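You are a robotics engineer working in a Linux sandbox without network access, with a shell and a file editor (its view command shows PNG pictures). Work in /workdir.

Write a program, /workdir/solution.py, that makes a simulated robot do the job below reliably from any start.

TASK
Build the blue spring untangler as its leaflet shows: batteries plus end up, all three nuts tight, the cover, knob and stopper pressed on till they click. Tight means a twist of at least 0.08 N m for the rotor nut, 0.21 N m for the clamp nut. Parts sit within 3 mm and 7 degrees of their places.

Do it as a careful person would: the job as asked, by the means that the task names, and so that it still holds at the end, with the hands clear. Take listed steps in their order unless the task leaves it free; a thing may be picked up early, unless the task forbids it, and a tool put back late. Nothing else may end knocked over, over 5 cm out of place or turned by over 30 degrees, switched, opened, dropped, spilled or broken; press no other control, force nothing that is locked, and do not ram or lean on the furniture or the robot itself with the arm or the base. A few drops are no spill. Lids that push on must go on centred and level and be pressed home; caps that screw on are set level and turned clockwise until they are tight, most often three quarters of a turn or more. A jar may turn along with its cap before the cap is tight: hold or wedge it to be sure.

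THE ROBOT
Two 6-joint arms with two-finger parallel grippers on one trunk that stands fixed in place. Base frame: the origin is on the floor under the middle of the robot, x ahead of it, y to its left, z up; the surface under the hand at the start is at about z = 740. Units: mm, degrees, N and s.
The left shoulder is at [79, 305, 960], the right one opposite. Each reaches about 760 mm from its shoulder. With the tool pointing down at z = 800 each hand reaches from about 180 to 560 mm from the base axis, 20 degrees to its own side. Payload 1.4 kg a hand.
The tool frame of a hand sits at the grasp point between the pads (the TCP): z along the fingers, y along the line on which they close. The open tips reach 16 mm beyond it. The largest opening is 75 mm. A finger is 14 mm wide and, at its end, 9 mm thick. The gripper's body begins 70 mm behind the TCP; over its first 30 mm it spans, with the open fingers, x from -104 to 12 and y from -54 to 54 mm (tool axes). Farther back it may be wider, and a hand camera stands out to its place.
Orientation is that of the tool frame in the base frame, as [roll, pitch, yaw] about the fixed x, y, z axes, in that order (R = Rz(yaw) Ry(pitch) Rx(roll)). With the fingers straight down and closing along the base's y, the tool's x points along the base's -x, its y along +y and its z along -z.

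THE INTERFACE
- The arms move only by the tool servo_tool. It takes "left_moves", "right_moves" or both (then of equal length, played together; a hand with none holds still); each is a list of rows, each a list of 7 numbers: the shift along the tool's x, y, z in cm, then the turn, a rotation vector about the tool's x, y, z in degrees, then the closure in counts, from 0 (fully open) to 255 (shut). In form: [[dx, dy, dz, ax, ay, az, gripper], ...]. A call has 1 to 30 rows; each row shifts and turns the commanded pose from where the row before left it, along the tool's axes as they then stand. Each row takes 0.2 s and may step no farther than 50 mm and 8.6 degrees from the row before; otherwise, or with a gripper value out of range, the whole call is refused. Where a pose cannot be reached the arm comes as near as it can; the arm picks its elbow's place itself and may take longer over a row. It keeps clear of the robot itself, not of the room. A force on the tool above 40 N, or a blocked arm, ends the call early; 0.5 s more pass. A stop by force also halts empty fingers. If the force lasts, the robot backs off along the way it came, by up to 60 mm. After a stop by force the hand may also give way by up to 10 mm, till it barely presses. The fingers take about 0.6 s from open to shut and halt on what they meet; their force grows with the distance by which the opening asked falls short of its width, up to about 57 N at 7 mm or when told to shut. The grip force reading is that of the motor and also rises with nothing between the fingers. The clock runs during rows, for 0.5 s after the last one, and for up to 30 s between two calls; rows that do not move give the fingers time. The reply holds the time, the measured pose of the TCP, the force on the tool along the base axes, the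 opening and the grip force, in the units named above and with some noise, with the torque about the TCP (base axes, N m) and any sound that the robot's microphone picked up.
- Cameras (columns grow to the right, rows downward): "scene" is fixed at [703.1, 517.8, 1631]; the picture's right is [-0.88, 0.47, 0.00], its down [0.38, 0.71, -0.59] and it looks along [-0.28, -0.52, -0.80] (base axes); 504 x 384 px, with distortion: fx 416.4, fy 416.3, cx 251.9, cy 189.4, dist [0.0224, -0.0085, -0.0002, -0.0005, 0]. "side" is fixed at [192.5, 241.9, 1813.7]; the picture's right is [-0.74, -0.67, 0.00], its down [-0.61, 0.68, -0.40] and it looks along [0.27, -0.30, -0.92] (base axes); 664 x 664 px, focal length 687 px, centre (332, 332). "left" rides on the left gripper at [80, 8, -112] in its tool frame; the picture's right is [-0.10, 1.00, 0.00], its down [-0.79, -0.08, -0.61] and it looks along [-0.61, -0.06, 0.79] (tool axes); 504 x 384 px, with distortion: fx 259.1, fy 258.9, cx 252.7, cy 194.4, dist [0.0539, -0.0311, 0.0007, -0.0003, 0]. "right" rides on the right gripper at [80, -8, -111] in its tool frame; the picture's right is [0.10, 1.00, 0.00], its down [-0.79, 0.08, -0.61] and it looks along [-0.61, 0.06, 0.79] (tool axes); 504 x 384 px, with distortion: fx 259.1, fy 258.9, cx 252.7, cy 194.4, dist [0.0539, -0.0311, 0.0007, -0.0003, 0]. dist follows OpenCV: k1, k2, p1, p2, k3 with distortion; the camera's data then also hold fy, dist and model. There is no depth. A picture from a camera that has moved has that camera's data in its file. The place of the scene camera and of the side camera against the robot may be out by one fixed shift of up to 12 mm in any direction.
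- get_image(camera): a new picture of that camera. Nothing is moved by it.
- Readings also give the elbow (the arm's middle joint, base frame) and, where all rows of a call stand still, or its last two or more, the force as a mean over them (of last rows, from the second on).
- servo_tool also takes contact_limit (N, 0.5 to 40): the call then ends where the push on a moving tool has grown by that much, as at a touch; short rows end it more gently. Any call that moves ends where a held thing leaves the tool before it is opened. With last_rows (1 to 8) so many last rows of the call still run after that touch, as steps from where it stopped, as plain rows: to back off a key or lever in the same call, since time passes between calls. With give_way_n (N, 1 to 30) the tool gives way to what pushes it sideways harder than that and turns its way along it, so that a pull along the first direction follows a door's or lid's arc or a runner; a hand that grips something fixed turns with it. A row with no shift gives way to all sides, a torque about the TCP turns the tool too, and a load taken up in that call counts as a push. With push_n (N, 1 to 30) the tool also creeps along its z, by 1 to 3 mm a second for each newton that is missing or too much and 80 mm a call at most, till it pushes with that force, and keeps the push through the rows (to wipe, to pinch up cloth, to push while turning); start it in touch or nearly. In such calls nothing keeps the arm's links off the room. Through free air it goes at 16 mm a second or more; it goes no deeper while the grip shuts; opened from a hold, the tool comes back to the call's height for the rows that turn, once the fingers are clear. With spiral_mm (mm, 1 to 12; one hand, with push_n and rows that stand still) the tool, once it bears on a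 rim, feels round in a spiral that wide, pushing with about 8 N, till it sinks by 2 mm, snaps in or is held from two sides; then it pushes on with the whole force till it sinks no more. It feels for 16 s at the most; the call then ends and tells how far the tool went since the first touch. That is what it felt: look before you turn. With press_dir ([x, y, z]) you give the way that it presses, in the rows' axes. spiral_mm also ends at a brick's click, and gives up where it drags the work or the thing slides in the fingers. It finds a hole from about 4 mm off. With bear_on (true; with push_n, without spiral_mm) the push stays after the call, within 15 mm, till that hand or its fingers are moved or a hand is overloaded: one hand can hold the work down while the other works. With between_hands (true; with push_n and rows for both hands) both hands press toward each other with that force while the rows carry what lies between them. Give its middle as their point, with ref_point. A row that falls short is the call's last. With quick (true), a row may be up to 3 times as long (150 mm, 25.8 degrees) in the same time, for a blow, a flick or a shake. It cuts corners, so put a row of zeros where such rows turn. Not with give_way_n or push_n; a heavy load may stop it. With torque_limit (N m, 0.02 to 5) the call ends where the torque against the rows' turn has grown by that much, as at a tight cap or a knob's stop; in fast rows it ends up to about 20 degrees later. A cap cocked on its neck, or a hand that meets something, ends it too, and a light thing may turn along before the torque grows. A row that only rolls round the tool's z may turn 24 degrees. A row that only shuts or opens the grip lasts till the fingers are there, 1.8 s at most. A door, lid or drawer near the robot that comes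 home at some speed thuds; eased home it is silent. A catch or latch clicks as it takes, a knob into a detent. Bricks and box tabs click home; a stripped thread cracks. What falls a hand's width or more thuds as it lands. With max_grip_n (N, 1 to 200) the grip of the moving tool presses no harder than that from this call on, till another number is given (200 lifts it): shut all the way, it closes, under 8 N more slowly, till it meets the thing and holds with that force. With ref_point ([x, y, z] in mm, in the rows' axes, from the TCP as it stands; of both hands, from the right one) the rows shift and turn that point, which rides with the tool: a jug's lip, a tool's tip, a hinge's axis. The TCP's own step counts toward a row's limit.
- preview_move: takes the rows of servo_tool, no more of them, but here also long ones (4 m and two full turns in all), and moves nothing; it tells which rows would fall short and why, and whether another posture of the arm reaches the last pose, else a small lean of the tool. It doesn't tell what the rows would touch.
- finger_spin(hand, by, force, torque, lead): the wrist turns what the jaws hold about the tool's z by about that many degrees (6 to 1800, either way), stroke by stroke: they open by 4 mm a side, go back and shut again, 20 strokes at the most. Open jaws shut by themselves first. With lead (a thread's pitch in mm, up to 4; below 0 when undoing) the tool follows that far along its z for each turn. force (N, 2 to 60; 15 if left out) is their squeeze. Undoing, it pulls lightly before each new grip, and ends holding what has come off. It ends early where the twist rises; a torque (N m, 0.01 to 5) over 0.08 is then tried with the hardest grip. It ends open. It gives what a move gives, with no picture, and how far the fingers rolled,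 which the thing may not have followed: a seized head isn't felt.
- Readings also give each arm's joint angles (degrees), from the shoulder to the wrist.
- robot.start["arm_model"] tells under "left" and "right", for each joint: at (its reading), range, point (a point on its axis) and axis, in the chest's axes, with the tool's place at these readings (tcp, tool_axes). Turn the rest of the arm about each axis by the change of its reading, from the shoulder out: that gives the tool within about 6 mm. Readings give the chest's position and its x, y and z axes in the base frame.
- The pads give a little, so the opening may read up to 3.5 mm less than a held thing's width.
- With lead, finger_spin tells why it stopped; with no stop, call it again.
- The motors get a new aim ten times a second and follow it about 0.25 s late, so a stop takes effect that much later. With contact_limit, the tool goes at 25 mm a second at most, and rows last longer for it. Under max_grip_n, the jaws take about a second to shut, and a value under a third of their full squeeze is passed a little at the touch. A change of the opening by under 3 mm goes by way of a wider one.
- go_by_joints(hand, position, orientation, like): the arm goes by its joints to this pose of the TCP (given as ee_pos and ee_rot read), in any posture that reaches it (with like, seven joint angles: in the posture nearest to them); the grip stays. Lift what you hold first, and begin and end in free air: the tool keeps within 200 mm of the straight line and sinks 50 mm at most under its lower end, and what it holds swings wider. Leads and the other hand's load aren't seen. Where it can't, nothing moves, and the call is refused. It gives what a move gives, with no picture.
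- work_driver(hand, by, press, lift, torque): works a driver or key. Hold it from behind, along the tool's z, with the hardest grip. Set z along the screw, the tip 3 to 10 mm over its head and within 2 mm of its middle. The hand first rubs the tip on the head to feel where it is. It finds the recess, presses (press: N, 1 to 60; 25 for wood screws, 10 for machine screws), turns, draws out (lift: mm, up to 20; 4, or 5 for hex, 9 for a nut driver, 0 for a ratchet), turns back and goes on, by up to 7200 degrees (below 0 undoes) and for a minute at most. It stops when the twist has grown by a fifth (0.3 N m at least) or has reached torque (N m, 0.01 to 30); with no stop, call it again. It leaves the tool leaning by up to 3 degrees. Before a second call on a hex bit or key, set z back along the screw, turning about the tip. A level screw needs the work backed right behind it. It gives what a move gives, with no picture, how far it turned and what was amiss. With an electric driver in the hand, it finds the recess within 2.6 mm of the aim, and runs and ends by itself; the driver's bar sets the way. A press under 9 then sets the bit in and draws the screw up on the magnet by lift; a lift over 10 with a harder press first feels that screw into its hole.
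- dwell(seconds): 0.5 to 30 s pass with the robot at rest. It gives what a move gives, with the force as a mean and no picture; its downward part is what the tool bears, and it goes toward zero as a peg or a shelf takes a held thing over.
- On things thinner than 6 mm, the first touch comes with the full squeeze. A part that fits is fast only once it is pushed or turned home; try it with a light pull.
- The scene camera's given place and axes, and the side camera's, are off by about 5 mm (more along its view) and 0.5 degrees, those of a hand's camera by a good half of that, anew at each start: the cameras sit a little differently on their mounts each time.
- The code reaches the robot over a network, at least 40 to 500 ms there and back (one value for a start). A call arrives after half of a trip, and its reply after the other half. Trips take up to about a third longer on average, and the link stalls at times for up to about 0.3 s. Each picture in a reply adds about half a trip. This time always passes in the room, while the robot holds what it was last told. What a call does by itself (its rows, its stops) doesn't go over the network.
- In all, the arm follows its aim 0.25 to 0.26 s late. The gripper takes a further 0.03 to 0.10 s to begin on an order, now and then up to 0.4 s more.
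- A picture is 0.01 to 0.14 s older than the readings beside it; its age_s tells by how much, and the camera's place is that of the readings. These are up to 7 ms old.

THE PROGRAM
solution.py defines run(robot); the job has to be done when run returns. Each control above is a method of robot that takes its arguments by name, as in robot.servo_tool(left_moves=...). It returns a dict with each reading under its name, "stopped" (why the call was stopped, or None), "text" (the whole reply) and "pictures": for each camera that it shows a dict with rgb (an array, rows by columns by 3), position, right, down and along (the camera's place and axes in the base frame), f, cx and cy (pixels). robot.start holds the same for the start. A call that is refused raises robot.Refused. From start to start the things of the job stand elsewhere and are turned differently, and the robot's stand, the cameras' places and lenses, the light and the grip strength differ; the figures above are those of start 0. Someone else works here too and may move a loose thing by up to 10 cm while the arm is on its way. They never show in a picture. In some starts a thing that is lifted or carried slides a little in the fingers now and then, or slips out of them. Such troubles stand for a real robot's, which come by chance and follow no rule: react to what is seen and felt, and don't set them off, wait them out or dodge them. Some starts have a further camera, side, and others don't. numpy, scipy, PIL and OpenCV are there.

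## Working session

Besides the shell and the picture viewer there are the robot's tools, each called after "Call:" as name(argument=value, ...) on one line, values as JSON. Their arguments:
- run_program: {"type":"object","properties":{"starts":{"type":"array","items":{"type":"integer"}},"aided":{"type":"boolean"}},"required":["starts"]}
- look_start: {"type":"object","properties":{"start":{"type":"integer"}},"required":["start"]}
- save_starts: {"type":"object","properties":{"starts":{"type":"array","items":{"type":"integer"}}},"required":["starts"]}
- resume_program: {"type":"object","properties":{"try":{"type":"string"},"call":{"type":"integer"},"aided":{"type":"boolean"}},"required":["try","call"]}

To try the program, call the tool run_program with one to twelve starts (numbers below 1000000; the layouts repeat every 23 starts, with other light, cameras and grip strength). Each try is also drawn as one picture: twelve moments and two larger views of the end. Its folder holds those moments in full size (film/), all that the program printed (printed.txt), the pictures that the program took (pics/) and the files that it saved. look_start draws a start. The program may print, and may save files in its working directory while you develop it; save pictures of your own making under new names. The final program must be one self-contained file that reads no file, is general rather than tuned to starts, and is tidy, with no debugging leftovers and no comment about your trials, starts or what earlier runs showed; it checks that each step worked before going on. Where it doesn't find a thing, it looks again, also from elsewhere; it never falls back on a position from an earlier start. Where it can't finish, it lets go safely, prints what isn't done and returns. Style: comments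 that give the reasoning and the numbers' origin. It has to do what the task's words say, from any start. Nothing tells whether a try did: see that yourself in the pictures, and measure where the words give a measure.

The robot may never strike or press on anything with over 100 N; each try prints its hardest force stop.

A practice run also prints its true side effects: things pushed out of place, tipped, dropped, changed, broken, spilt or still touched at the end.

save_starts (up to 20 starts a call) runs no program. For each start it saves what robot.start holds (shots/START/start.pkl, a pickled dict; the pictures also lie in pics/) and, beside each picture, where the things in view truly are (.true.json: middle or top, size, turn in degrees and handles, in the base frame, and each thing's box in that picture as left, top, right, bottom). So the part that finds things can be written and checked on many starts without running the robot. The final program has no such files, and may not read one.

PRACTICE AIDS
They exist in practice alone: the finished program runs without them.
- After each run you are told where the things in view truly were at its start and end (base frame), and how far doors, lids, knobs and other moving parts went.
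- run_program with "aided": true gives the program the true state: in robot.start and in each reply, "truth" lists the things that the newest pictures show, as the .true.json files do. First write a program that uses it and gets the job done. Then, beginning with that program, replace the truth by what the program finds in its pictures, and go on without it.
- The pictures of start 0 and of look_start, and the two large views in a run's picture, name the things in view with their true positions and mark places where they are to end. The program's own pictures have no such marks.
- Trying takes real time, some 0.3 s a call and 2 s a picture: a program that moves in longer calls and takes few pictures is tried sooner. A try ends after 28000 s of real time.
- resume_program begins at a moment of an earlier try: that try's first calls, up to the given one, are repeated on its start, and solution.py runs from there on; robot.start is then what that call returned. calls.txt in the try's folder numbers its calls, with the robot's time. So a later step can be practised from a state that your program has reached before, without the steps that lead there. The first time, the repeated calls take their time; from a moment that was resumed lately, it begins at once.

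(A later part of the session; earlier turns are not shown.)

```bash
cd /workdir && cat src/3_vision.py src/4_arms.py
```

```text
# ---------------------------------------------------------------- laying shapes on pictures

def camera_pose(picture):
    u, _, v = np.linalg.svd(np.c_[picture['right'], picture['down'], picture['along']])
    return pose(u @ v, picture['position'])


class View:
    """One picture with its lens. T is the camera's pose; hidden marks the pixels that are not to be used."""

    def __init__(self, picture):
        self.rgb, self.T = picture['rgb'], camera_pose(picture)
        self.f = np.array([picture['f'], picture.get('fy', picture['f'])])
        self.c = np.array([picture['cx'], picture['cy']])
        self.dist = np.array(picture.get('dist', np.zeros(5)), float)
        self.size = np.array(self.rgb.shape[1::-1])
        self.hidden = np.zeros(self.rgb.shape[:2], np.uint8)
        # the root evens out edges in light and in shade; differences of hue count double
        root = np.sqrt(cv2.GaussianBlur(self.rgb.astype(np.float32), (0, 0), 0.55) + 8) * 12
        grey = root.mean(2, keepdims=True)
        self.img = grey * 0.7 + (root - grey) * 1.6

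    def pixel(self, P):
        """Pixels of points given in the camera's frame."""
        depth = np.maximum(P[..., 2], 1.0)
        x, y = P[..., 0] / depth, P[..., 1] / depth
        k1, k2, p1, p2, k3 = self.dist
        r = np.minimum(x * x + y * y, 2.0)
        g = 1 + r * (k1 + r * (k2 + r * k3))
        return np.stack([x * g + 2 * p1 * x * y + p2 * (r + 2 * x * x),
                         y * g + p1 * (r + 2 * y * y) + 2 * p2 * x * y], -1) * self.f + self.c

    def rays(self, uv):
        """Directions in the camera's frame through pixels."""
        uv = np.atleast_2d(uv).astype(float)
        d = np.c_[(uv - self.c) / self.f, np.ones(len(uv))]
        for _ in range(3):
            d[:, :2] += (uv - self.pixel(d * 100)) / self.f
        return d

    def on_plane(self, uv, z):
        d = self.rays(uv) @ self.T[:3, :3].T
        return self.T[:3, 3] + d * ((z - self.T[2, 3]) / np.minimum(d[:, 2], -1e-3))[:, None]

    def free(self, uv):
        u, v = np.clip(uv + 0.5, 0, self.size - 1).astype(int).T
        return ((uv > 2) & (uv < self.size - 3)).all(1) & (self.hidden[v, u] == 0)

    def outline(self, mesh, grow=0, values=1):
        """Mask of a mesh given in the camera's frame, grown by so many pixels; each face may have its own value."""
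        mask, values, depth = np.zeros_like(self.hidden), np.ones(len(mesh.F), int) * values, mesh.V[mesh.F, 2]
        corners = np.clip(self.pixel(mesh.V) * 16, -1e5, 1e5).round().astype(np.int32)[mesh.F]
        faces = np.flatnonzero(((mesh.N * mesh.V[mesh.F[:, 0]]).sum(1) < 0) & (depth > 5).all(1))
        for k in faces[np.argsort(-depth[faces].mean(1))]:
            cv2.fillConvexPoly(mask, corners[k], int(values[k]), 8, 4)
        return cv2.dilate(mask, cv2.getStructuringElement(cv2.MORPH_ELLIPSE, (2 * grow + 1,) * 2)) if grow else mask


def sample(img, uv):
    uv = uv.astype(np.float32)
    return cv2.remap(img, uv[..., 0], uv[..., 1], cv2.INTER_LINEAR, borderMode=cv2.BORDER_REPLICATE)


class Scene:
    """The triangles of a mesh (camera frame) that face the camera, ready for rays."""

    def __init__(self, mesh):
        tri = mesh.V[mesh.F]
        self.faces = np.flatnonzero(((mesh.N * tri[:, 0]).sum(1) < 0) & (tri[..., 2] > 5).all(1))
        tri, self.N = tri[self.faces], mesh.N[self.faces]
        self.offset, flat = (self.N * tri[:, 0]).sum(1), tri[..., :2] / tri[..., 2:]
        self.low, self.high = flat.min(1), flat.max(1)
        self.sides = np.cross(tri, np.roll(tri, -1, 1)).transpose(1, 2, 0).astype(np.float32)

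    def cast(self, P):
        """For rays through the points P: the first face met (-1: none) and how far along that is (1: at P)."""
        face, far, flat = np.full(len(P), -1), np.full(len(P), np.inf), P[:, :2] / P[:, 2:]
        for rows in np.array_split(np.argsort(flat[:, 0]), 1 + len(P) // 150) if len(P) else ():
            near = np.flatnonzero(((self.high > flat[rows].min(0)) & (self.low < flat[rows].max(0))).all(1))
            i, k = np.nonzero((P[rows].astype(np.float32) @ self.sides[..., near] <= 0).all(0))
            i, k = rows[i], near[k]
            t = self.offset[k] / np.minimum((P[i] * self.N[k]).sum(1), -1e-9)
            order = np.argsort(-t)
            face[i[order]], far[i[order]] = self.faces[k[order]], t[order]
        return face, far


class Edges:
    """The points on a mesh's edges that the camera sees, with the brighter side where that is known.

    T is the mesh's pose in the camera's frame, others a Scene of what else is there, step the spacing in pixels.
    """

    def __init__(self, view, mesh, T, others=None, step=3.0):
        seen = mesh.at(T)
        front = (seen.N * seen.V[seen.F[:, 0]]).sum(1) < 0
        left, right = front[mesh.E[:, 2]], front[mesh.E[:, 3]]
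        A, B = seen.V[mesh.E[(left != right) | (left & right & mesh.crease), :2].T]
        length = np.minimum(norm(view.pixel(A) - view.pixel(B)), 600) * (np.minimum(A[:, 2], B[:, 2]) > 20)
        at = np.arange(step / 2, length.sum(), step)
        k = np.searchsorted(np.cumsum(length), at)
        C = B[k] + (A - B)[k] * ((np.cumsum(length)[k] - at) / length[k])[:, None]
        own, ok = Scene(seen), view.free(view.pixel(C))
        ok[ok] = (1 - own.cast(C[ok])[1]) * norm(C[ok]) < 0.6
        C = C[ok]
        self.P, self.along = move(inv(T), C), unit((B - A)[k[ok]] @ T[:3, :3])
        uv, n, _ = self.frame(view, T)

        def beside(pixels):
            return view.rays(np.vstack([uv + pixels * n, uv - pixels * n])) * np.tile(C[:, 2:], (2, 1))

        # light comes from above: a level face is about twice as bright as an upright one of the same stuff
        face = own.cast(beside(0.7))[0].reshape(2, -1)
        level = seen.N[face] @ view.T[2, :3]
        a, b = mesh.tone[face] * (0.5 + 0.5 * np.clip(level, -0.4, 1))
        inner = (face >= 0).all(0) & (mesh.stuff[face[0]] == mesh.stuff[face[1]])
        clear = np.abs(a - b) > 0.2 * np.maximum(a, b)
        self.sign = np.sign(a - b) * (inner & clear & (a * b > 0))
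        self.weight = np.select([~inner, a < 0, a * b == 0, clear, level.max(0) > 0.9], [1, 0, 0.6, 1, 0], 0.3)
        if others:
            # close beside something that stands in front, it is that thing's edge that would be found
            self.weight *= ((1 - others.cast(beside(1.8))[1].reshape(2, -1)) * C[:, 2] < 2.5).all(0)
        self.__dict__ = {name: column[self.weight > 0] for name, column in vars(self).items()}

    def frame(self, view, T):
        """Pixels, the edges' normals in the picture, and the shift along them per mm of the mesh's axes."""
        C = move(T, self.P)
        uv = view.pixel(C)
        G = np.stack([view.pixel(C + 0.1 * axis) - uv for axis in T[:3, :3].T], 2) * 10
        n = unit(np.einsum('nij,nj->ni', G, self.along))[:, ::-1] * [-1, 1]
        return uv, n, np.einsum('ni,nij->nj', n, G)

    def peaks(self, view, uv, n, reach):
        """Along each normal: the offsets (px) of the sharpest changes of colour, and their strengths."""
        s = np.arange(-reach - 1, reach + 1.01, 0.5)
        line = uv[:, None] + s[None, :, None] * n[:, None]
        profile = sum(sample(view.img, line + k * (n[:, None, ::-1] * [1, -1])) for k in (-1.2, 0, 1.2)) / 3
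        step = profile[:, 2:] - profile[:, :-2]
        g = norm(step) * (step.sum(2) * self.sign[:, None] >= 0)
        a, b, c = g[:, :-2], g[:, 1:-1], g[:, 2:]
        peak = (b > a) & (b >= c)
        return s[2:-2] + 0.25 * (a - c) / np.minimum(a - 2 * b + c, -1e-6) * peak, b * peak


class Fit:
    """The pose T of a mesh in the camera's frame that lays its edges on the picture's.

    expected and doubt (a covariance) say where it should be; the search begins at start, sigmas pixels wide.
    H is the information that the picture gave, count the number of edge points, share the part of them that
    found an edge, and proof that share with weak edges counting less.
    """

    def __init__(self, view, mesh, expected, doubt, others=None, start=None, sigmas=(3, 2, 1.2, 0.7), step=3.0):
        self.T, self.H = expected if start is None else start, np.zeros((6, 6))
        self.share = self.proof = self.count = 0
        prior = np.linalg.inv(doubt)
        for turn, sigma in enumerate(sigmas):
            if turn % 2 == 0:
                edges = Edges(view, mesh, self.T, others, step)
            if len(edges.P) < 8:
                return
            uv, n, G = edges.frame(view, self.T)
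            where, power = edges.peaks(view, uv, n, math.ceil(2.5 * sigma))
            like = power ** 2 / (power ** 2 + 25) * np.sqrt(power / 10)
            J, gap, x = np.c_[G, np.cross(edges.P, G)], untwist(inv(expected) @ self.T), np.zeros(6)
            for k in range(5):
                miss = where - (J @ x)[:, None]
                w = like * np.exp(-0.5 * (miss / (sigma * (1 - 0.08 * k))) ** 2)
                mass = w.sum(1)
                # neighbouring points err together, hence one pixel for each and not the 0.3 that they scatter
                weight = mass / (mass + 0.3) * edges.weight * step / 3 / max(sigma, 1.0)
                H = J.T @ (J * weight[:, None])
                x += np.linalg.solve(H + prior, J.T @ (weight * (w * miss).sum(1) / (mass + 1e-9)) - prior @ (gap + x))
            self.T = self.T @ twist(x)
        found = (power * (np.abs(miss) < 0.9)).max(1)
        self.H, self.count = H, len(found)
        self.share = np.average(found > 2.5, weights=edges.weight)
        self.proof = np.average(found ** 2 / (found ** 2 + 16), weights=edges.weight)


def best_shift(view, mesh, T, reach, others=None):
    """The pose T as seen with the camera turned (by up to reach px) so that most edges lie on edges of their direction."""
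    edges = Edges(view, mesh, T, others, 4.0)
    if len(edges.P) < 8:
        return T
    if not hasattr(view, 'steep'):
        soft = cv2.GaussianBlur(view.img, (0, 0), 0.8)
        gx, gy = cv2.Sobel(soft, -1, 1, 0, scale=0.125), cv2.Sobel(soft, -1, 0, 1, scale=0.125)
        g = [norm(gx * math.cos(a) + gy * math.sin(a)) for a in np.arange(8) * math.pi / 8]
        g = [np.maximum(g[k] - g[k - 4], 0) for k in range(8)]
        view.steep = np.array([cv2.GaussianBlur(x / (x + 4) * (view.hidden == 0), (0, 0), 1.0) for x in g], np.float32)
    uv, n, _ = edges.frame(view, T)
    padded, side = np.pad(view.steep, ((0, 0), (reach, reach), (reach, reach))), 2 * reach + 1
    score = np.zeros((side, side), np.float32)
    for k, (u, v) in zip(np.round(np.arctan2(n[:, 1], n[:, 0]) / (math.pi / 8)).astype(int) % 8, uv.round().astype(int)):
        score += padded[k, v:v + side, u:u + side]
    v, u = np.unravel_index(np.argmax(score), score.shape)
    a, b = unit(view.rays([uv.mean(0), uv.mean(0) + (u - reach, v - reach)]))
    return twist(np.r_[0, 0, 0, np.cross(a, b)]) @ T


# ---------------------------------------------------------------- what is believed

class Estimate:
    """A pose T, and how its twist depends (J) on the errors of the belief."""

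    def __init__(self, T, J):
        self.T, self.J = T, J

    def __matmul__(self, other):
        T, J = (other.T, other.J) if isinstance(other, Estimate) else (other, 0)
        return Estimate(self.T @ T, adjoint(inv(T)) @ self.J + J)

    def inv(self):
        return Estimate(inv(self.T), -adjoint(self.T) @ self.J)


class Belief:
    """A Kalman filter over named values, each of them a pose or six angles."""

    def __init__(self, *names):
        self.rows = {name: slice(6 * k, 6 * k + 6) for k, name in enumerate(names)}
        self.value, self.P = dict.fromkeys(names, np.eye(4)), np.zeros((6 * len(names),) * 2)

    def __getitem__(self, name):
        return Estimate(self.value[name], np.eye(len(self.P))[self.rows[name]])

    def base(self):
        return self.value['base']

    def blur(self, name, doubt, keep=1.0):
        rows = self.rows[name]
        self.P[rows] *= keep
        self.P[:, rows] *= keep
        self.P[rows, rows] += doubt

    def reset(self, name, value, doubt):
        self.value[name] = value
        self.blur(name, doubt, 0.0)

    def doubt(self, estimate):
        return estimate.J @ self.P @ estimate.J.T

    def learn(self, predict, fit, doubt):
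        """Take in a fit that began from predict() with this doubt; large corrections need a second pass."""
        J, done = predict().J, np.zeros(len(self.P))
        gain = self.P @ J.T @ np.linalg.inv(doubt)
        for _ in range(3):
            change = gain @ (untwist(inv(predict().T) @ fit.T) + J @ done) - done
            done += change
            for name, rows in self.rows.items():
                old = self.value[name]
                self.value[name] = old + np.degrees(change[rows]) if old.ndim == 1 else old @ twist(change[rows])
        self.P -= self.P @ J.T @ np.linalg.solve(np.eye(6) + fit.H @ doubt, fit.H @ J @ self.P)
        self.P = (self.P + self.P.T) / 2


# ---------------------------------------------------------------- an arm

class Arm:
    """Moves one arm by its joints. q are the joint angles as read, aim the pose last asked for.

    The joints are springs with friction; STIFFNESS (N mm per radian) and STICK (degrees that a joint stays behind)
    were measured on the robot. Shaking the aim to and fro by a little more than STICK frees them.
    The belief holds the arm's errors: it reads its joints wrong by fixed offsets, its camera sits a little off
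    on the hand (mount), and what is left over (play) changes as the arm moves.
    """

    STIFFNESS = np.array([80e3, 80e3, 80e3, 10e3, 10e3, 10e3])
    STICK = np.array([0.26, 0.82, -0.55, 0.6, 0.55, 0.45])
    DYING = (1.8, 1.8, 1.7, 1.6, 1.5, 1.35, 1.2, 1.05, 0)
    PLAY = spread(0.8, 0.25)
    CLOUDS = [mesh.points(step) for mesh, step in ((FINGERS[0], 9), (FINGERS[1], 9), (PALM, 18), (LIMBS[2], 35), (LIMBS[3], 30))]

    def __init__(self, robot, belief, hand):
        self.robot, self.belief, self.hand, self.side = robot, belief, hand, 1 if hand == 'left' else -1
        self.opening, self.squeeze, self.aim, self.sag, self.q, self.heard = 75, 200, None, np.zeros(6), None, ''
        self.note(robot.start)
        self.lens = inv(self.reading(robot.start)) @ camera_pose(robot.start['pictures'][hand])
        belief.reset((hand, 'offsets'), np.zeros(6), np.diag(np.radians([1, 1, 1, 2.5, 2.5, 2.5]) ** 2))
        belief.reset((hand, 'mount'), np.eye(4), spread(3, 0.35))
        belief.reset((hand, 'play'), np.eye(4), self.PLAY)

    def reading(self, reply):
        return pose(Rotation.from_euler('xyz', reply[self.hand + '_ee_rot'], degrees=True).as_matrix(), reply[self.hand + '_ee_pos'])

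    def note(self, reply):
        self.reply, self.width = reply, reply[self.hand + '_width']
        self.heard += str(reply.get('heard') or '')
        self.arrive(self.reading(reply))

    def arrive(self, T):
        """What was known of the play fades over about 120 mm or 25 degrees; the shoulder's yaw has backlash besides."""
        q = backward(self.side, T)
        if np.isnan(q).any():
            return
        if self.q is not None:
            step, name = untwist(inv(forward(self.side, self.q)) @ T), (self.hand, 'play')
            keep = math.exp(-norm(step[:3]) / 120 - math.degrees(norm(step[3:])) / 25)
            slack = self.tool().J[:, self.belief.rows[self.hand, 'offsets']][:, 0] * math.radians(min(abs(q[0] - self.q[0]), 0.15))
            self.belief.value[name] = twist(keep * untwist(self.belief.value[name]))
            self.belief.blur(name, (1 - keep ** 2) * self.PLAY + np.outer(slack, slack), keep)
        self.q = q

    def tool(self, q=None):
        """Where the tool truly is, now or at the reading q."""
        offsets = self.belief[self.hand, 'offsets']
        true = (self.q if q is None else q) + offsets.T
        T = forward(self.side, true)
        J = np.kron(np.eye(2), T[:3, :3].T) @ jacobian(self.side, true, T[:3, 3])
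        return Estimate(T, J @ offsets.J) @ self.belief[self.hand, 'play']

    def camera(self, q=None):
        return self.tool(q) @ self.lens @ self.belief[self.hand, 'mount']

    def joints(self, T):
        """The readings at which the tool truly has the pose (or poses) T."""
        return backward(self.side, T @ inv(self.belief.value[self.hand, 'play'])) - self.belief.value[self.hand, 'offsets']

    def frames(self, q):
        frames = chain(self.side, q + self.belief.value[self.hand, 'offsets'])
        return frames[-1] @ self.belief.value[self.hand, 'play'], frames[2], frames[3]

    def mesh(self, q=None):
        tool, elbow, wrist = self.frames(self.q if q is None else q)
        return (fingers(self.width) + PALM).at(tool) + LIMBS[2].at(elbow) + LIMBS[3].at(wrist)

    def points(self, q=None):
        tool, elbow, wrist = self.frames(self.q if q is None else q)
        jaw = shift(0, self.width / 2, 0)
        return np.vstack([move(T, cloud) for T, cloud in zip((tool @ jaw, tool @ inv(jaw), tool, elbow, wrist), self.CLOUDS)])

    def view(self):
        view = View(self.robot.get_image(camera=self.hand)['pictures'][self.hand])
        self.arrive(view.T @ inv(self.lens))
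        view.arm, view.q, view.T = self, self.q, self.camera().T
        return view

    def take_aim(self):
        """Rows count from the last aim, which is not known at the start nor after a stop: set it to where the arm is."""
        self.aim = forward(self.side, self.q)
        q, s = self.q, self.side
        self.note(self.robot.go_by_joints(hand=self.hand, position=self.aim[:3, 3].tolist(),
                                          orientation=Rotation.from_matrix(self.aim[:3, :3]).as_euler('xyz', degrees=True).tolist(),
                                          like=[-s * q[0], q[1], 0, q[2], q[3], 90 + s * q[4], s * q[5]]))

    def send(self, way, pace=1.0, **options):
        """Aim at these joint angles in turn, a row or more for each; pace 1 is 40 mm or 8 degrees a row."""
        if self.aim is None:
            self.take_aim()
        aims, last = [], backward(self.side, self.aim)
        for q in way:
            far = max(norm(jacobian(self.side, x, forward(self.side, x)[:3, 3])[:3] @ np.radians(q - last)) for x in (last, q))
            turn = max(norm(jacobian(self.side, x, 0)[3:] @ (q - last)) for x in (last, q))
            n = max(math.ceil(max(far / 40, turn / 7.5, np.abs(q - last).max() / 10) / pace), 1)
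            aims += [forward(self.side, last + (q - last) * k / n) for k in range(1, n + 1)]
            last = q
        steps = [untwist(inv(a) @ b) for a, b in zip([self.aim] + aims, aims)]
        rows = [np.r_[x[:3] / 10, np.degrees(x[3:])].round(5).tolist() + [round(255 * (1 - self.opening / 75))] for x in steps]
        for first in range(0, len(rows), 30):
            self.note(self.robot.servo_tool(**{self.hand + '_moves': rows[first:first + 30]}, max_grip_n=self.squeeze, **options))
            if self.reply['stopped']:
                self.aim = None
                raise Setback(f"the {self.hand} arm was stopped: {self.reply['stopped']}")
            self.aim = aims[:first + 30][-1]

    def shaken(self, way, strengths):
        """The shoulder's friction grows with its load, by about a third from a middling to a full reach."""
        stick = self.STICK * [1, np.clip(0.7 + way[-1][1] / 80, 0.8, 1.35), 1, 1, 1, 1]
        return [q + stick * strength * (-1) ** k for k, (q, strength) in enumerate(zip(way, strengths))]

    def miss(self, q, upright=0.4):
        """How far the tool is from where it would be at the reading q (mm); height counts by the factor upright."""
        return norm((forward(self.side, q) - forward(self.side, self.q))[:3, 3] * [1, 1, upright])

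    def settle(self, q, within, via=(), pace=1.0, upright=0.4):
        """Come to rest at the reading q, in free air.

        Each try scatters by 0.7 mm sideways and up to 3 mm in height; the mean of what is missing, as under a
        part's weight, is added to the aim.
        """
        for attempt in range(4):
            self.send([x + self.sag for x in list(via) + self.shaken([q] * 9, self.DYING)], pace)
            via, self.sag = (), np.clip(self.sag + (q - self.q) / (2 + attempt / 2), -1.2, 1.2)
            if self.miss(q, upright) < within * (1 + attempt / 6):
                return
        if self.miss(q) > within + 4:
            self.aim = None
            raise Setback(f'the {self.hand} arm does not get where it is sent')

    def line(self, T, step=8.0):
        """Readings along the straight way from here to the tool pose T."""
        here = self.tool().T
        x = untwist(inv(here) @ T)
        n = math.ceil(max(norm(x[:3]), 150 * norm(x[3:])) / step + 1e-6)
        way = self.joints(np.array([here @ twist(x * k / n) for k in range(1, n + 1)]))
        if not np.isfinite(way).all():
            raise Setback('out of reach')
        return way

    def glide(self, T, within, step=8.0, upright=0.4):
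        """Straight to the tool pose T, shaking on the way so that friction doesn't bend the line."""
        way = self.line(T, step)
        self.settle(way[-1], within, self.shaken(way, [1.4] * (len(way) - 1)), upright=upright)

    def grip(self, opening, squeeze=200):
        self.opening, self.squeeze = opening, squeeze
        if self.aim is None:
            self.take_aim()
        self.send([backward(self.side, self.aim)])

    def straining(self, force, point):
        """How far the aim must lie beyond a posture for the arm to push with this force at this point."""
        return np.degrees(jacobian(self.side, self.q, point)[:3].T @ force / self.STIFFNESS)

    def bear(self, T, point, forces, radii=0.0):
        """Go straight down to the tool pose T, then push down at the point with these forces, a row for each.

        Meanwhile the aim circles at these radii. An aim that simply lay deeper would push the part outward as well.
        """
        turn, radii = np.arange(len(forces)) * 0.75, radii * np.ones(len(forces))
        round_ = self.joints(np.array([shift(r * math.cos(a), r * math.sin(a), 0) @ T for r, a in zip(radii, turn)]))
        way = np.vstack([self.line(T, 4), round_ + np.outer(forces, self.straining([0, 0, -1], point))])
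        self.send(self.shaken(way + self.sag, [1.4] * (len(way) - 1) + [0]), 0.9)
```

```bash
cd /workdir && cat src/5_planner.py
```

```text
# ---------------------------------------------------------------- what goes where

class Step:
    """One part's place. depth: how far it goes down from where it first could catch on something.

    on: the step whose part carries this one. click: it is pressed home. torque: it is screwed down (N m).
    """

    def __init__(self, kind, x, y, z, depth, on=None, click=False, torque=0.0):
        self.kind, self.seat, self.depth = kind, shift(x, y, z), depth
        self.on, self.click, self.torque, self.part = on, click, torque, None


def leaflet_steps():
    """In the leaflet's order; of two like parts the farther goes first, so that the nearer doesn't hide its place."""
    rotor, plate = Step(ROTOR, 0, 0, HOUSING + 9.9, 8.9), Step(PLATE, 0, 0, HOUSING + 59.6, 26.4)
    hopper = Step(HOPPER, 0, 0, HOUSING + 61.3, 7.2, plate)
    return [Step(CELL, CELLS[0] + 14.5, CELLS[1], DECK, 32.7), Step(CELL, CELLS[0] - 14.5, CELLS[1], DECK, 32.7),
            Step(DIAL, *KNOB, 29, 8.9, click=True), Step(COVER, *CELLS, 35.6, 7.1, click=True),
            Step(SPACER, 0, 0, HOUSING, 18.8), rotor, Step(ROTOR_NUT, 0, 0, HOUSING + 18.8, 12.1, torque=0.08),
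            Step(PEG, 0, SOCKET, HOUSING + 18.8, 6.9, rotor), Step(PEG, 0, -SOCKET, HOUSING + 18.8, 6.9, rotor),
            Step(BIN, CUP, 0, DECK, 4.8), Step(DRUM, 0, 0, HOUSING, 18.8), Step(SLIDE, CHUTE, 0, HOUSING, 7.3), plate,
            Step(CLAMP_NUT, 0, POST, HOUSING + 68.5, 17.5, torque=0.21),
            Step(CLAMP_NUT, 0, -POST, HOUSING + 68.5, 17.5, torque=0.21),
            hopper, Step(STOPPER, 0, 0, HOUSING + 98.2, 4.6, hopper, click=True)]


class Part:
    """A part as last seen; T is its pose in the frame of the untangler's base."""

    def __init__(self, kind, T):
        self.kind, self.T, self.fitted = kind, T, False

    def points(self):
        return move(self.T, self.kind.points)

    def middle(self):
        return move(self.T, self.kind.middle)


# ---------------------------------------------------------------- grips
# A grip is a heading about the part's z and an angle about the line on which the fingers close (0: from
# straight above). The steps are finer near the steepest angles at which the hand still clears the table.

ANGLES = np.r_[-180:-50:10, -50:-30:4, -30:40:5, 40:66:3, 70:180:10]
RISE = 45.0  # a hand comes straight down this far: more than the deepest seat and the tallest part above a grip


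def holds(kind, angle, rest):
    """Tool poses on a part at this angle, the longest hold first, and what each costs.

    The tips stay above the kind's floor, and 2 mm over the table that the part lies on in the pose rest.
    """
    R = Ry(-angle) @ DOWN
    x, z = np.meshgrid(np.arange(-18, 18.1), np.arange(kind.zone[0] - 15, kind.zone[1] + 15))
    at = np.c_[x.ravel(), np.zeros(x.size), z.ravel()]
    tips = at[:, None] + move(R, [(7, 0, 16), (-7, 0, 16)])
    at = at[(move(rest, tips)[..., 2].min(1) >= 2) & ((tips[..., 2].min(1) >= kind.floor) | (abs(angle) > 66))]
    on_pad = (np.linspace(*kind.zone, 12)[:, None] * [0, 0, 1] - at[:, None]) @ R[:3, :3]
    inside = np.minimum(7 - np.abs(on_pad[..., 0]), np.minimum(16 - on_pad[..., 2], on_pad[..., 2] + 6))
    hold = np.clip(inside / 4, 0, 1).mean(1) * np.ptp(kind.zone)
    order = np.argsort(0.01 * np.abs(at[:, 0]) - 0.005 * at[:, 2] - hold)[:(hold > 1.5).sum()]
    G = np.tile(R, (len(order), 1, 1))
    G[:, :3, 3] = at[order]
    return G, 6 / np.maximum(hold[order], 1)


class Grips:
    """Every grip that a part offers as it lies: the fingers must close nearly level.

    G is the tool's pose on the held part and reach its pose before the fingers close. They differ only for
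    the makeshift grips, which are drawn at random: off centre, with the tips alone, or askew so that the
    closing fingers turn the part into line.
    """

    known = {}

    def __init__(self, kind, T, makeshift=False):
        rest, rows, rng = kind.resting(pose(T[:3, :3], 0)), [], np.random.default_rng(0)
        for heading, width in kind.widths.items():
            seen_as = rest @ Rz(heading)
            if abs(seen_as[2, 1]) > 0.08 + 0.05 * (kind is SLIDE):
                continue
            for k in np.flatnonzero((seen_as @ Ry(-ANGLES))[:, 2, 2] > 0.45):
                key = kind.name, k, tuple(np.round(seen_as[2] * [10, 10, 10, 1]))
                    self.known[key] = holds(kind, ANGLES[k], seen_as)
                if len(self.known[key][1]):
                    rows.append((heading, k, width, *self.known[key]))
        grips = [(Rz(heading) @ G[0],) * 2 + (heading * 100 + k, width, width, cost[0]) for heading, k, width, G, cost in rows]
        for _ in range(4000 * makeshift * bool(rows)):
            heading, k, width, G, cost = rows[rng.integers(len(rows))]
            i, (along, yaw, roll) = int(len(cost) * rng.random() ** 2), rng.uniform(-1, 1, 3)
            held = Rz(heading) @ shift(along * kind.flat, 0, 0) @ G[i]
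            yaw *= 5 if len(kind.widths) > 6 and lean(T) < 10 else 30
            roll *= 20 * (kind.radius < 15) * rng.integers(2)
            pivot = pose(np.c_[np.cross(held[:3, 1], rest[2, :3]), held[:3, 1], rest[2, :3]], move(held, [0, 0, 9]))
            skew = pivot @ Rz(yaw) @ Rx(roll) @ np.linalg.inv(pivot)
            askew = math.radians(math.hypot(yaw * (abs(yaw) > 5 or len(kind.widths) <= 6), roll))
            grips.append((held, skew @ held, 0, width, (width + 18 * math.sin(askew)) / math.cos(askew),
                          2 + cost[i] + 12 * askew + along ** 2))
        grips = grips or [(np.eye(4), np.eye(4), 0, 0, 0, np.inf)]
        self.G, self.reach, self.key, self.width, self.span, self.cost = (np.array(c) for c in zip(*grips))

    def only(self, rows):
        other = copy.copy(self)
        other.__dict__ = {name: column[rows] for name, column in vars(self).items()}
        return other


class Site:
    """What each grip G costs an arm with the part at each of the poses; the way is checked only when asked.

    Pairs of a pose and a grip with the same key put the hand in the same place.
    """

    def __init__(self, arm, kind, poses, G, widths, obstacles, keys=None):
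        self.arm, self.kind, self.poses, self.obstacles = arm, kind, np.reshape(poses, (-1, 4, 4)), obstacles
        shape = len(self.poses), len(G)
        _, first, slot = np.unique(np.arange(np.prod(shape)) if keys is None else keys, True, True)
        self.pose, grip = np.unravel_index(first, shape)
        self.slot, self.width, self.tools = slot.reshape(shape), widths[grip], self.poses[self.pose] @ G[grip]
        self.opening, self.cost = np.full(len(first), np.nan), strain(arm.joints(self.tools))
        k = np.flatnonzero(np.isfinite(self.cost))
        height = self.tools[k, 2]
        body = (height[:, :3] @ HAND_CORNERS.T).min(1) + height[:, 3] - TABLE
        tips = 16 * height[:, 2] - np.abs(height[:, 0]) * 7 - np.abs(height[:, 1]) * (self.width[k] / 2 + 12) + height[:, 3]
        # at 10 degrees of tilt a push straight down puts no moment on the soft wrist
        tilt = np.degrees(np.arcsin(-height[:, 0]))
        self.cost[k] = (np.maximum(self.cost[k], strain(arm.joints(up(RISE) @ self.tools[k]))) + ((tilt - 10) / 30) ** 2
                        + np.where((body < 3) | (tips < TABLE + 1), np.inf, crowding(body / 3)))

    def check(self, k):
        """Choose the opening that leaves most room on the way straight down, and add the cost of what it leaves."""
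        to_tool, width = inv(self.tools[k]), self.width[k]
        way = np.arange(0, RISE + 1, 9)[:, None, None] * self.tools[k, 2, :3]
        own = move(to_tool @ self.poses[self.pose[k]], self.kind.points)
        best, self.opening[k] = 0, 0
        if width < 69 and hand_gap((own - way).reshape(-1, 3), width + 4) > 0.2:
            P = move(to_tool, self.obstacles)
            P = (P[(np.abs(P - [-6, 0, -92]) < [135, 90, 160]).all(1)] - way).reshape(-1, 3)
            for play in (8, 5, 3):
                opening = min(width + 2 * play, 74)
                room = min(hand_gap(P, opening), play)
                if room > best:
                    best, self.opening[k] = room, opening
                if room >= play - 3 or room < play - 14:
                    break
        self.cost[k] += crowding(best) if best > 0.5 else np.inf

    def cheapest(self, extra, count=1):
        """The grips that cost least here, with what each costs besides."""
        while True:
            total = self.cost[self.slot[0]] + extra
            rows = [k for k in np.argsort(total)[:count] if total[k] < 60]
            fresh = [k for k in self.slot[0, rows] if np.isnan(self.opening[k])]
            if not fresh:
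                return rows, total[rows]
            for k in fresh:
                self.check(k)


def crowding(room):
    """Cost of passing this close (mm); the hand's place is good to about 1.5 mm."""
    return (np.maximum(5.5 - room, 0) / 1.5) ** 2


class Carry:
    """The cheapest way for one arm to take a part from one site to another; cost is infinite if there is none."""

    def __init__(self, grips, start, end, worst, extra=0.0):
        self.cost, self.arm = np.inf, start.arm
        while True:
            total = grips.cost + start.cost[start.slot] + end.cost[end.slot] + extra
            k, grip = np.unravel_index(np.argmin(total), total.shape)
            a, b = start.slot[0, grip], end.slot[k, grip]
            if not total[k, grip] < worst:
                return
            if np.isnan(start.opening[a]):
                start.check(a)
            elif np.isnan(end.opening[b]):
                end.check(b)
            else:
                break
        self.cost, self.G, self.reach, self.width = total[k, grip], grips.G[grip], grips.reach[grip], grips.width[grip]
        self.start, self.end, self.opening, self.release = start.poses[0], end.poses[k], start.opening[a], end.opening[b]


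def symmetries(kind):
    return np.arange(0, 360, 360 // kind.fold if kind.fold else 10)


class Bench:
    """Everything on the table, and the search for ways to move the parts about on it."""

    FIXED = np.vstack([BASE.points(3.5), FURNITURE.points(7)])
    SHEET, ROBOT = LEAFLET.points(9), SLAB.points(12)
    DIRECT = 15  # a dearer carry is worth setting the part down on the way

    def __init__(self, belief, arms):
        self.belief, self.arms, self.parts, self.steps = belief, arms, [], leaflet_steps()
        self.leaflet, self.failed = LEAFLET_PLACE, []

    def world(self, T):
        return self.belief.base() @ T

    def missing(self):
        kinds = [step.kind for step in self.steps]
        return [kind for kind in dict.fromkeys(kinds) if kinds.count(kind) > sum(part.kind is kind for part in self.parts)]

    def obstacles(self, *without, parts=None):
        clouds = [self.FIXED, move(self.leaflet @ shift(-3, 0, 0), self.SHEET)]
        clouds += [part.points() for part in (self.parts if parts is None else parts) if part not in without]
        return np.vstack([move(self.belief.base(), np.vstack(clouds)), self.ROBOT])

    def seat(self, step):
        """A seat that another part provides goes with that part as it was seen to lie, level."""
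        if not step.on or not step.on.part:
            return step.seat
        T = step.on.part.T
        yaw = wrap(bearing(T[:, 0]), 180) if step.on.kind.fold else 0
        return shift(*T[:2, 3], 0) @ Rz(yaw) @ step.seat

    def sites(self, part, T, grips, obstacles):
        """For each arm, the site where the part is taken up; grips like those that went wrong cost more."""
        sites = [Site(arm, part.kind, self.world(T), grips.reach, grips.span, obstacles) for arm in self.arms]
        for site in sites:
            for tool in self.failed:
                site.cost += 6 * np.exp(-norm((site.tools - tool)[:, :3].reshape(-1, 12) * ([5, 5, 5, 0.05] * 3)))
        return sites

    def ends(self, kind, T, grips, obstacles, turns):
        keys = (turns[:, None] * 100 + grips.key) % 36000
        return [Site(arm, kind, self.world(T) @ Rz(turns), grips.G, grips.width, obstacles, keys) for arm in self.arms]

    @staticmethod
    def carry(grips, starts, ends, worst):
        best = None
        for start, end in zip(starts, ends):
            way = Carry(grips, start, end, worst)
            if way.cost < worst:
                best, worst = way, way.cost
        return best

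    def taking(self, part, obstacles):
        """What it costs at best to take the part up where it lies."""
        grips = Grips(part.kind, part.T)
        return min(min(site.cheapest(grips.cost)[1], default=np.inf) for site in self.sites(part, part.T, grips, obstacles))

    def spots(self, part, obstacles):
        """Free places on the table: the easiest, and the easiest for the left arm, the right, and both."""
        x, y = np.meshgrid(np.arange(BENCH[0] + 30, 120, 12), np.arange(BENCH[2] + 50, BENCH[3] - 50, 12))
        grid = np.c_[x.ravel(), y.ravel(), np.zeros(x.size)]
        free = np.ones((450, 550), np.uint8)
        cells = np.clip((move(inv(self.belief.base()), obstacles)[:, :2] + (350, 550)) // 2, 0, (449, 549)).astype(int)
        free[cells[:, 0], cells[:, 1]] = 0
        cells = ((grid[:, :2] + (350, 550)) // 2).astype(int)
        room = cv2.distanceTransform(free, cv2.DIST_L2, 3)[cells[:, 0], cells[:, 1]] * 2 - part.kind.radius
        reach = np.array([norm(move(self.belief.base(), grid)[:, :2] - shoulder(arm.side)[:2]) for arm in self.arms])
        cost = (np.maximum(45 - room, 0) / 10) ** 2 + np.where((room < 12) | (norm(grid - part.T[:3, 3]) < 5), np.inf, 0)
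        found = []
        for distance in (reach.min(0), *reach, reach.max(0)):
            k = np.argmin(cost + ((distance - 390) / 60) ** 2)
            if np.isfinite(cost[k]):
                found.append(shift(*grid[k]))
                cost[norm(grid - grid[k]) < 40] = np.inf
        return found

    def detour(self, part, T, seat, obstacles, worst):
        """The first carry of the best way that stands the part on a free spot and goes on from there to the seat."""
        kind, best, stands = part.kind, None, [np.eye(4)]
        grips, standing = Grips(kind, T), Grips(kind, np.eye(4))
        starts, seats = self.sites(part, T, grips, obstacles), self.ends(kind, seat, standing, obstacles, symmetries(kind))
        if lean(T) > 10:
            # the hand can't tilt through quite a right angle, but a part let go leaning by 7 degrees stands up
            stands.append(kind.resting(twist(np.r_[0, 0, 0, unit(np.cross(T[2, :3], [0, 0, 1])) * math.radians(7)])))
        for spot in self.spots(part, obstacles):
            there = self.sites(Part(kind, spot), spot, standing, obstacles) if kind.fold == 0 else None
            for stand in stands:
                turns = symmetries(kind) if lean(stand) < 1 else np.array([0])
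                for yaw in (0,) if len(turns) > 6 else range(0, 360 // len(turns), 20):
                    then = spot @ Rz(yaw)
                    onward = self.carry(standing, there or self.sites(Part(kind, then), then, standing, obstacles),
                                        seats, worst - 1)
                    first = onward and self.carry(grips, starts, self.ends(kind, then @ stand, grips, obstacles, turns),
                                                  worst - onward.cost)
                    if first:
                        best, worst = first, first.cost + onward.cost
            if worst < 7:
                break
        return best

    def aside(self, part, obstacles, worst=60):
        """A carry to an easy spot by whatever grip is to be had; the part stays lying as it lies.

        One that lies on its side is laid so that the hand can come at it from both ends.
        """
        best, rest = None, part.kind.resting(pose(part.T[:3, :3], 0))
        grips = Grips(part.kind, part.T, makeshift=True)
        poses = np.array([self.world(spot) @ Rz(yaw) @ rest
                          for spot in self.spots(part, obstacles) for yaw in range(0, 360, 15)]).reshape(-1, 4, 4)
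        for start in self.sites(part, part.T, grips, obstacles) if len(poses) else ():
            rows = start.cheapest(grips.cost, 8)[0]
            if rows:
                few = grips.only(rows)
                out = unit(poses[:, :2, 3] - shoulder(start.arm.side)[:2])
                way = Carry(few, self.sites(part, part.T, few, obstacles)[self.arms.index(start.arm)],
                            Site(start.arm, part.kind, poses, few.G, few.width, obstacles), worst,
                            4 * ((poses[:, :2, 2] * out).sum(1)[:, None] - 0.4 * (lean(rest) > 10)) ** 2)
                if way.cost < worst:
                    best, worst = way, way.cost
        return best

    def burden(self, part):
        """A loose part that stands on this one or hangs over it."""
        mine = part.points()
        for other in self.parts:
            if other is not part and not other.fitted and norm(other.T[:2, 3] - part.T[:2, 3]) < 100:
                gap = other.points()[::2, None] - mine[::2]
                if np.any((norm(gap[..., :2]) < 2.5) & (gap[..., 2] > 0)) and other.middle()[2] > part.middle()[2] + 6:
                    return other
        return None

    def plan(self, part, step):
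        """The next carry on the way to this step: the part to carry, the carry, and whether it ends in the seat."""
        kind, obstacles, seat, above = part.kind, self.obstacles(part), self.seat(step), self.burden(part)
        if above:
            return above, self.aside(above, self.obstacles(above)), False
        ways = []
        for T in [part.T] + [part.T @ up(kind.height) @ OVER] * (kind is PEG and lean(part.T) > 10):
            grips = Grips(kind, T)
            direct = self.carry(grips, self.sites(part, T, grips, obstacles),
                                self.ends(kind, seat, grips, obstacles, symmetries(kind)), 45)
            if direct and direct.cost < self.DIRECT:
                return part, direct, True
            first = self.detour(part, T, seat, obstacles, direct.cost - 3 if direct else 45)
            ways += [(first, False)] if first else [(direct, True)] if direct else []
        if ways:
            return part, *min(ways, key=lambda way: way[0].cost)
        way = self.aside(part, obstacles)
        if way is None:
            for other in sorted(self.parts, key=lambda other: norm(other.T[:3, 3] - part.T[:3, 3]))[1:4]:
                if not other.fitted and self.aside(part, self.obstacles(part, other)):
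                    return other, self.aside(other, self.obstacles(other)), False
        return part, way, False

    def wrench(self, step):
        """For turning a nut: the arm, the grip, the opening, and the headings from and to which it turns."""
        seat, obstacles, grips, best = self.seat(step), self.obstacles(step.part), Grips(step.kind, np.eye(4)), (np.inf,)
        grips, turns = grips.only(grips.key < 100), np.arange(0, 360, 10)
        for arm in self.arms:
            site = Site(arm, step.kind, self.world(seat) @ Rz(turns), grips.G, grips.width, obstacles)
            # whole sixths of a turn, so that the jaws find a hexagon's flats again; longer strokes save time
            for span, dearer in ((13, 0), (7, 4)):
                while True:
                    windows = site.slot[(np.arange(36)[:, None] + np.arange(span)) % 36]
                    total = site.cost[windows].max(1) + grips.cost + dearer
                    first, grip = np.unravel_index(np.argmin(total), total.shape)
                    fresh = [k for k in windows[first, :, grip] if np.isnan(site.opening[k])]
                    if not fresh or not total[first, grip] < best[0]:
                        break
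                    site.check(fresh[len(fresh) // 2])
                if total[first, grip] < best[0]:
                    best = (total[first, grip], arm, grips.G[grip], site.opening[windows[first, :, grip]].min(),
                            turns[first] + 10 * (span - 1), turns[first])
        if best[0] == np.inf:
            raise Setback(f'no way to turn the {step.kind.name}')
        return best[1:]

    def hemmed_in(self):
        """A loose part that would be much harder to take once the steps before its own are done."""
        built, loose = [], [part for part in self.parts if not part.fitted]
        for step in self.steps:
            for part in loose if not step.part else ():
                if part.kind is step.kind and norm(part.T[:2, 3]) < 200:
                    if self.taking(part, self.obstacles(parts=built)) > self.taking(part, self.obstacles(part)) + 5:
                        return part
            built.append(step.part or Part(step.kind, step.seat))
        return None
```

```bash
cd /workdir && cat src/6_workshop.py
```

```text
# ---------------------------------------------------------------- looking and getting about

def union(meshes):
    return sum(meshes[1:], meshes[0])


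class Workshop(Bench):
    """The bench with the two arms: pictures that correct the belief, and ways through the air.

    focus is the part that the belief follows; holder is the arm that has it, if any.
    """

    LEVEL = pose([[0, 0, 1], [1, 0, 0], [0, 1, 0]], 0)  # a hand's camera hangs upside down

    def __init__(self, robot):
        belief = Belief('base', 'part', *[(hand, what) for hand in ('left', 'right') for what in ('offsets', 'mount', 'play')])
        super().__init__(belief, [Arm(robot, belief, hand) for hand in ('left', 'right')])
        self.robot, self.focus, self.holder, self.offset = robot, None, None, np.eye(4)

    def other(self, arm):
        return self.arms[arm is self.arms[0]]

    def attend(self, part, mm, degrees):
        """Follow a part that rests somewhere, known this well along and about the base's axes."""
        middle = shift(*part.middle())
        self.focus, self.holder, self.offset = part, None, inv(middle) @ part.T
        turns = part.kind.fold or lean(part.T) % 170 > 10
        self.belief.reset('part', middle, spread(mm, degrees * np.array([1, 1, 1 if turns else 0.01])))

    def anchor(self, q=None):
        return (self.holder.tool(q) if self.holder else self.belief['base']) @ self.belief['part'] @ self.offset

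    def placed(self):
        """The pose of the part in focus in the base's frame, brought up to date."""
        self.focus.T = inv(self.belief.base()) @ self.anchor().T
        return self.focus.T

    def built(self):
        return union([BASE] + [part.kind.mesh.at(part.T) for part in self.parts if part.fitted and part is not self.focus])

    def loose(self, *without):
        if self.focus:
            self.placed()
        return [part.kind.mesh.at(self.world(part.T)) for part in self.parts
                if part not in without and (not part.fitted or part is self.focus)]

    def observe(self, view, mesh, anchor, others, least=0.5):
        """Fit a mesh, whose pose anchor() estimates, among the other meshes; learn from the fit if it is good."""
        def predict():
            return view.arm.camera(view.q).inv() @ anchor()

        expected, scene = predict().T, Scene(union(others).at(inv(view.arm.camera(view.q).T)))
        doubt = self.belief.doubt(predict()) + spread(0.25, 0.15)
        corners = mesh.V[::1 + len(mesh.V) // 12]
        moved = [view.pixel(move(expected @ twist(x), corners)) for x in np.vstack([np.zeros(6), np.linalg.cholesky(doubt).T])]
        pixels = np.median(norm(norm(np.array(moved[1:]) - moved[0]).T))
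        starts = [expected]
        if pixels > 4:
            reach = int(min(3 * pixels, 80))
            starts += [best_shift(view, mesh, Rz(roll) @ expected, reach, scene) for roll in ((-4, 0, 4) if pixels > 12 else (0,))]
        sigmas = (4, 3, 2, 1.5, 1, 0.7) if pixels > 4 else (3, 2, 1.2, 0.7) if pixels > 1.8 else (2, 1.4, 1, 0.7)
        step = 3.0 if len(mesh.V) > 600 else 2.0
        fit = max((Fit(view, mesh, expected, doubt, scene, start, sigmas, step) for start in starts), key=lambda fit: fit.proof)
        fit.good = fit.share >= least and fit.count >= 20
        if fit.good:
            self.belief.learn(predict, fit, doubt)
            view.T = view.arm.camera(view.q).T
        return fit

    def see_base(self, view):
        return self.observe(view, self.built(), lambda: self.belief['base'], self.loose() + [arm.mesh() for arm in self.arms])

    def see_focus(self, view):
        others = self.loose(self.focus) + [self.built().at(self.belief.base())] + [arm.mesh() for arm in self.arms]
        fit = self.observe(view, self.focus.kind.mesh, self.anchor, others, 0.65)
        self.placed()
        return fit

    def see_fingers(self, view):
        arm = view.arm
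        return self.observe(view, fingers(arm.width), arm.tool, [PALM.at(arm.tool().T)])

    def look(self, arm):
        """A picture of the part in focus; whether that was where it should be, or had only slid in the fingers."""
        view = arm.view()
        self.see_base(view)
        fit = self.see_focus(view)
        if self.holder and fit.count >= 20 and fit.proof < 0.6:
            self.belief.blur('part', spread((4, 0.2, 4), (0.5, 6, 0.5)))
            fit = self.see_focus(view)
        return fit.good

    def cargo(self, arm, q):
        """Points of the arm at the reading q, with what it holds."""
        if arm is not self.holder:
            return arm.points(q)
        return np.vstack([arm.points(q), move(self.anchor(q).T, self.focus.kind.points[::4])])

    def clearance(self, arm, *postures):
        """A function of the arm's reading: its distance from the room, and from the other arm in those postures.

        The other arm counts 15 mm larger, since the robot keeps a distance of its own. While a part is missing,
        it might stand anywhere.
        """
        floor = TABLE + max((kind.height for kind in self.missing()), default=0)
        room = cKDTree(self.obstacles(self.focus if self.holder else None))
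        mates = [cKDTree(self.cargo(self.other(arm), q)) for q in postures]

        def gap(q):
            P = self.cargo(arm, q)
            return min([P[:, 2].min() - floor, room.query(P, distance_upper_bound=70)[0].min()]
                       + [mate.query(P, distance_upper_bound=85)[0].min() - 15 for mate in mates])

        return gap

    def route(self, arm, goal, margin, *postures):
        """Postures through which to go, as low as keeps the margin, and by how much they fall short of it."""
        def raised(q, level):
            while forward(arm.side, q)[2, 3] < level and q[1] > -40:
                q = np.minimum(q + [0, -2, 0, 2, 0, 0], np.maximum(HIGHEST - 5, q))
            return q

        gap, ends, best = self.clearance(arm, *postures), np.array([arm.q, goal]), (np.inf, [])
        at_ends = [min(gap(q), margin) - 3 for q in ends]
        tucked = [np.array([q[0], -5, 105, 55, q[4] / 2, q[5]]) for q in ends]
        for middle in ([], tucked):
            for level in (0, 830, 880, 930, 980, 1040):
                via = [raised(arm.q, level), *middle, raised(goal, level)]
                corners, lack = [arm.q] + via + [goal], 0
                for a, b in zip(corners, corners[1:]):
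                    for q in np.linspace(a, b, 2 + int((np.abs(b - a) / [2, 2, 3, 5, 5, 10]).max()))[1:]:
                        if lack < best[0]:
                            wanted = min(margin, *(at_ends + 2 * np.abs(q - ends).max(1) / 3))
                            lack = max(lack, wanted - gap(q))
                if lack < best[0]:
                    best = lack, [q for before, q in zip(corners, via) if np.abs(q - before).max() > 0.1]
                if best[0] <= 0:
                    return best
        return best

    def travel(self, arm, goal, then=None, margin=20, within=None):
        """Go to the reading goal; the other arm makes room if it is in the way there or at the reading then."""
        if not np.isfinite(goal).all():
            raise Setback('out of reach')
        mate = self.other(arm)
        near = cKDTree(mate.points())
        crowded = min(near.query(self.cargo(arm, q))[0].min() for q in (goal, goal if then is None else then)) < 35
        lack, via = (np.inf, []) if crowded else self.route(arm, goal, margin, mate.q)
        if lack > 0 and mate is not self.holder and np.abs(mate.q - self.parking(mate)).max() > 5:
            self.park(mate)
            lack, via = self.route(arm, goal, margin, mate.q)
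        if lack > margin / 2:
            raise Setback('no free way')
        pace = 0.75 if arm is self.holder else 1.0
        if within:
            arm.settle(goal, within, via, pace)
        else:
            arm.send(via + [goal, goal], pace)

    @staticmethod
    def parking(arm):
        return np.array([45 * arm.side, -10, 100, 60, 0, 0])

    def park(self, arm):
        goal = self.parking(arm)
        arm.send(self.route(arm, goal, 25, self.other(arm).q)[1] + [goal])

    def vantage(self, arm, points, elevations, distances, unlike=(), postures=(), margin=25, worst=np.inf):
        """The cost and the reading of the best place from which to see the points (world).

        It should look along none of the directions unlike, and keep clear of the other arm in those postures.
        The points are put 22 degrees off the camera's axis, in the middle of what the fingers leave free.
        """
        target = points.mean(0)
        azimuth, elevation, distance, roll = (x.ravel() for x in np.meshgrid(
            bearing(target - shoulder(arm.side)) + np.arange(-120, 121, 15), elevations, distances, (-45, -20, 0, 20, 45)))
        sight = Rz(azimuth) @ Ry(elevation)
        cameras = sight @ self.LEVEL @ Rz(roll) @ Rx(-22)
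        cameras[:, :3, 3] = target - distance[:, None] * sight[:, :3, 0]
        q = arm.joints(cameras @ inv(arm.lens))
        cost = strain(q) + (distance / 120) ** 2 + np.abs(elevation - elevations[0]) / 15
        cost += np.nan_to_num(np.abs(q - arm.q)).sum(1) / 200
        for direction in unlike:
            cost += 5 * (sight[:, :3, 0] @ unit(direction)) ** 4
        gap, best = self.clearance(arm, *postures), (worst, None)
        things = union([self.built().at(self.belief.base())] + self.loose(self.focus) + [self.other(arm).mesh(x) for x in postures[:1]])
        for k in np.argsort(cost)[:250]:
            if cost[k] >= best[0]:
                break
            room = gap(q[k])
            if room >= margin:
                P = move(inv(cameras[k]), points)
                hidden = np.mean((1 - Scene(things.at(inv(cameras[k]))).cast(P)[1]) * P[:, 2] > 3)
                total = cost[k] + 8 * hidden + max(1 - (room - margin) / 15, 0)
                best = (total, q[k]) if total < best[0] else best
        return best

    def find_base(self):
        """From a fixed camera: the largest patch of the base's blue, then the shape's edges."""
        pictures = self.robot.start['pictures']
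        for camera in ('scene', 'scene', 'side'):
            if camera not in self.robot.start['pictures']:
                break
            view = View((pictures or self.robot.get_image(camera=camera)['pictures'])[camera])
            hue, saturation, _ = cv2.split(cv2.cvtColor(view.rgb, cv2.COLOR_RGB2HSV))
            blue = cv2.morphologyEx(((hue > 95) & (hue < 112) & (saturation > 70)).astype(np.uint8), cv2.MORPH_OPEN, np.ones((5, 5)))
            _, _, stats, centres = cv2.connectedComponentsWithStats(blue)
            fits = []
            for k in 1 + np.argsort(-stats[1:, 4])[:2]:
                for yaw in (0, -10, 10):
                    middle = view.on_plane(centres[k], TABLE + 30)[0]
                    T = inv(view.T) @ shift(*middle[:2], TABLE) @ Rz(yaw) @ shift(33, -28, 0)
                    fits.append(Fit(view, BASE, T, spread((30, 30, 5), (0.5, 0.5, 8)), None,
                                    best_shift(view, BASE, T, 10), (2, 1.2, 1, 0.7), 2.0))
            fit = max(fits, key=lambda fit: fit.proof, default=None)
            if fit and fit.share > 0.55:
                T = view.T @ fit.T
                self.belief.reset('base', shift(*T[:2, 3], TABLE) @ Rz(bearing(T[:, 0])), spread((15, 15, 0), (0, 0, 2)))
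                return
            pictures = None
            for arm in self.arms:
                arm.send([np.array([arm.q[0], -10, 100, 60, 0, 0]), self.parking(arm)])
        raise Setback('the base is not to be seen')

    def calibrate(self, arm, prepare):
        """Pictures of the base from several sides, and of the fingers at several openings, tell the arm's errors.

        Until the first of them the hand may be 40 mm off, so it keeps well away.
        """
        points, sights, good = move(self.belief.base(), BASE.points(40)), [], []
        for opening, elevations in zip((75, 20, 48, 75, 30, 75, 60), ((55,), (35,), (60,), (40,)) * 2):
            margin = 30 if good else 65
            arm.opening = opening
            q = self.vantage(arm, points, elevations + (45,), (270, 330, 400), sights, margin=margin)[1]
            self.travel(arm, q, margin=margin)
            view = arm.view()
            self.see_fingers(view)
            good += [prepare(view)] if self.see_base(view).good else []
            sights.append(points.mean(0) - view.T[:3, 3])
            if len(good) == 4:
                return good[1:]
        raise Setback(f'the {arm.hand} camera does not make out the base')
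```

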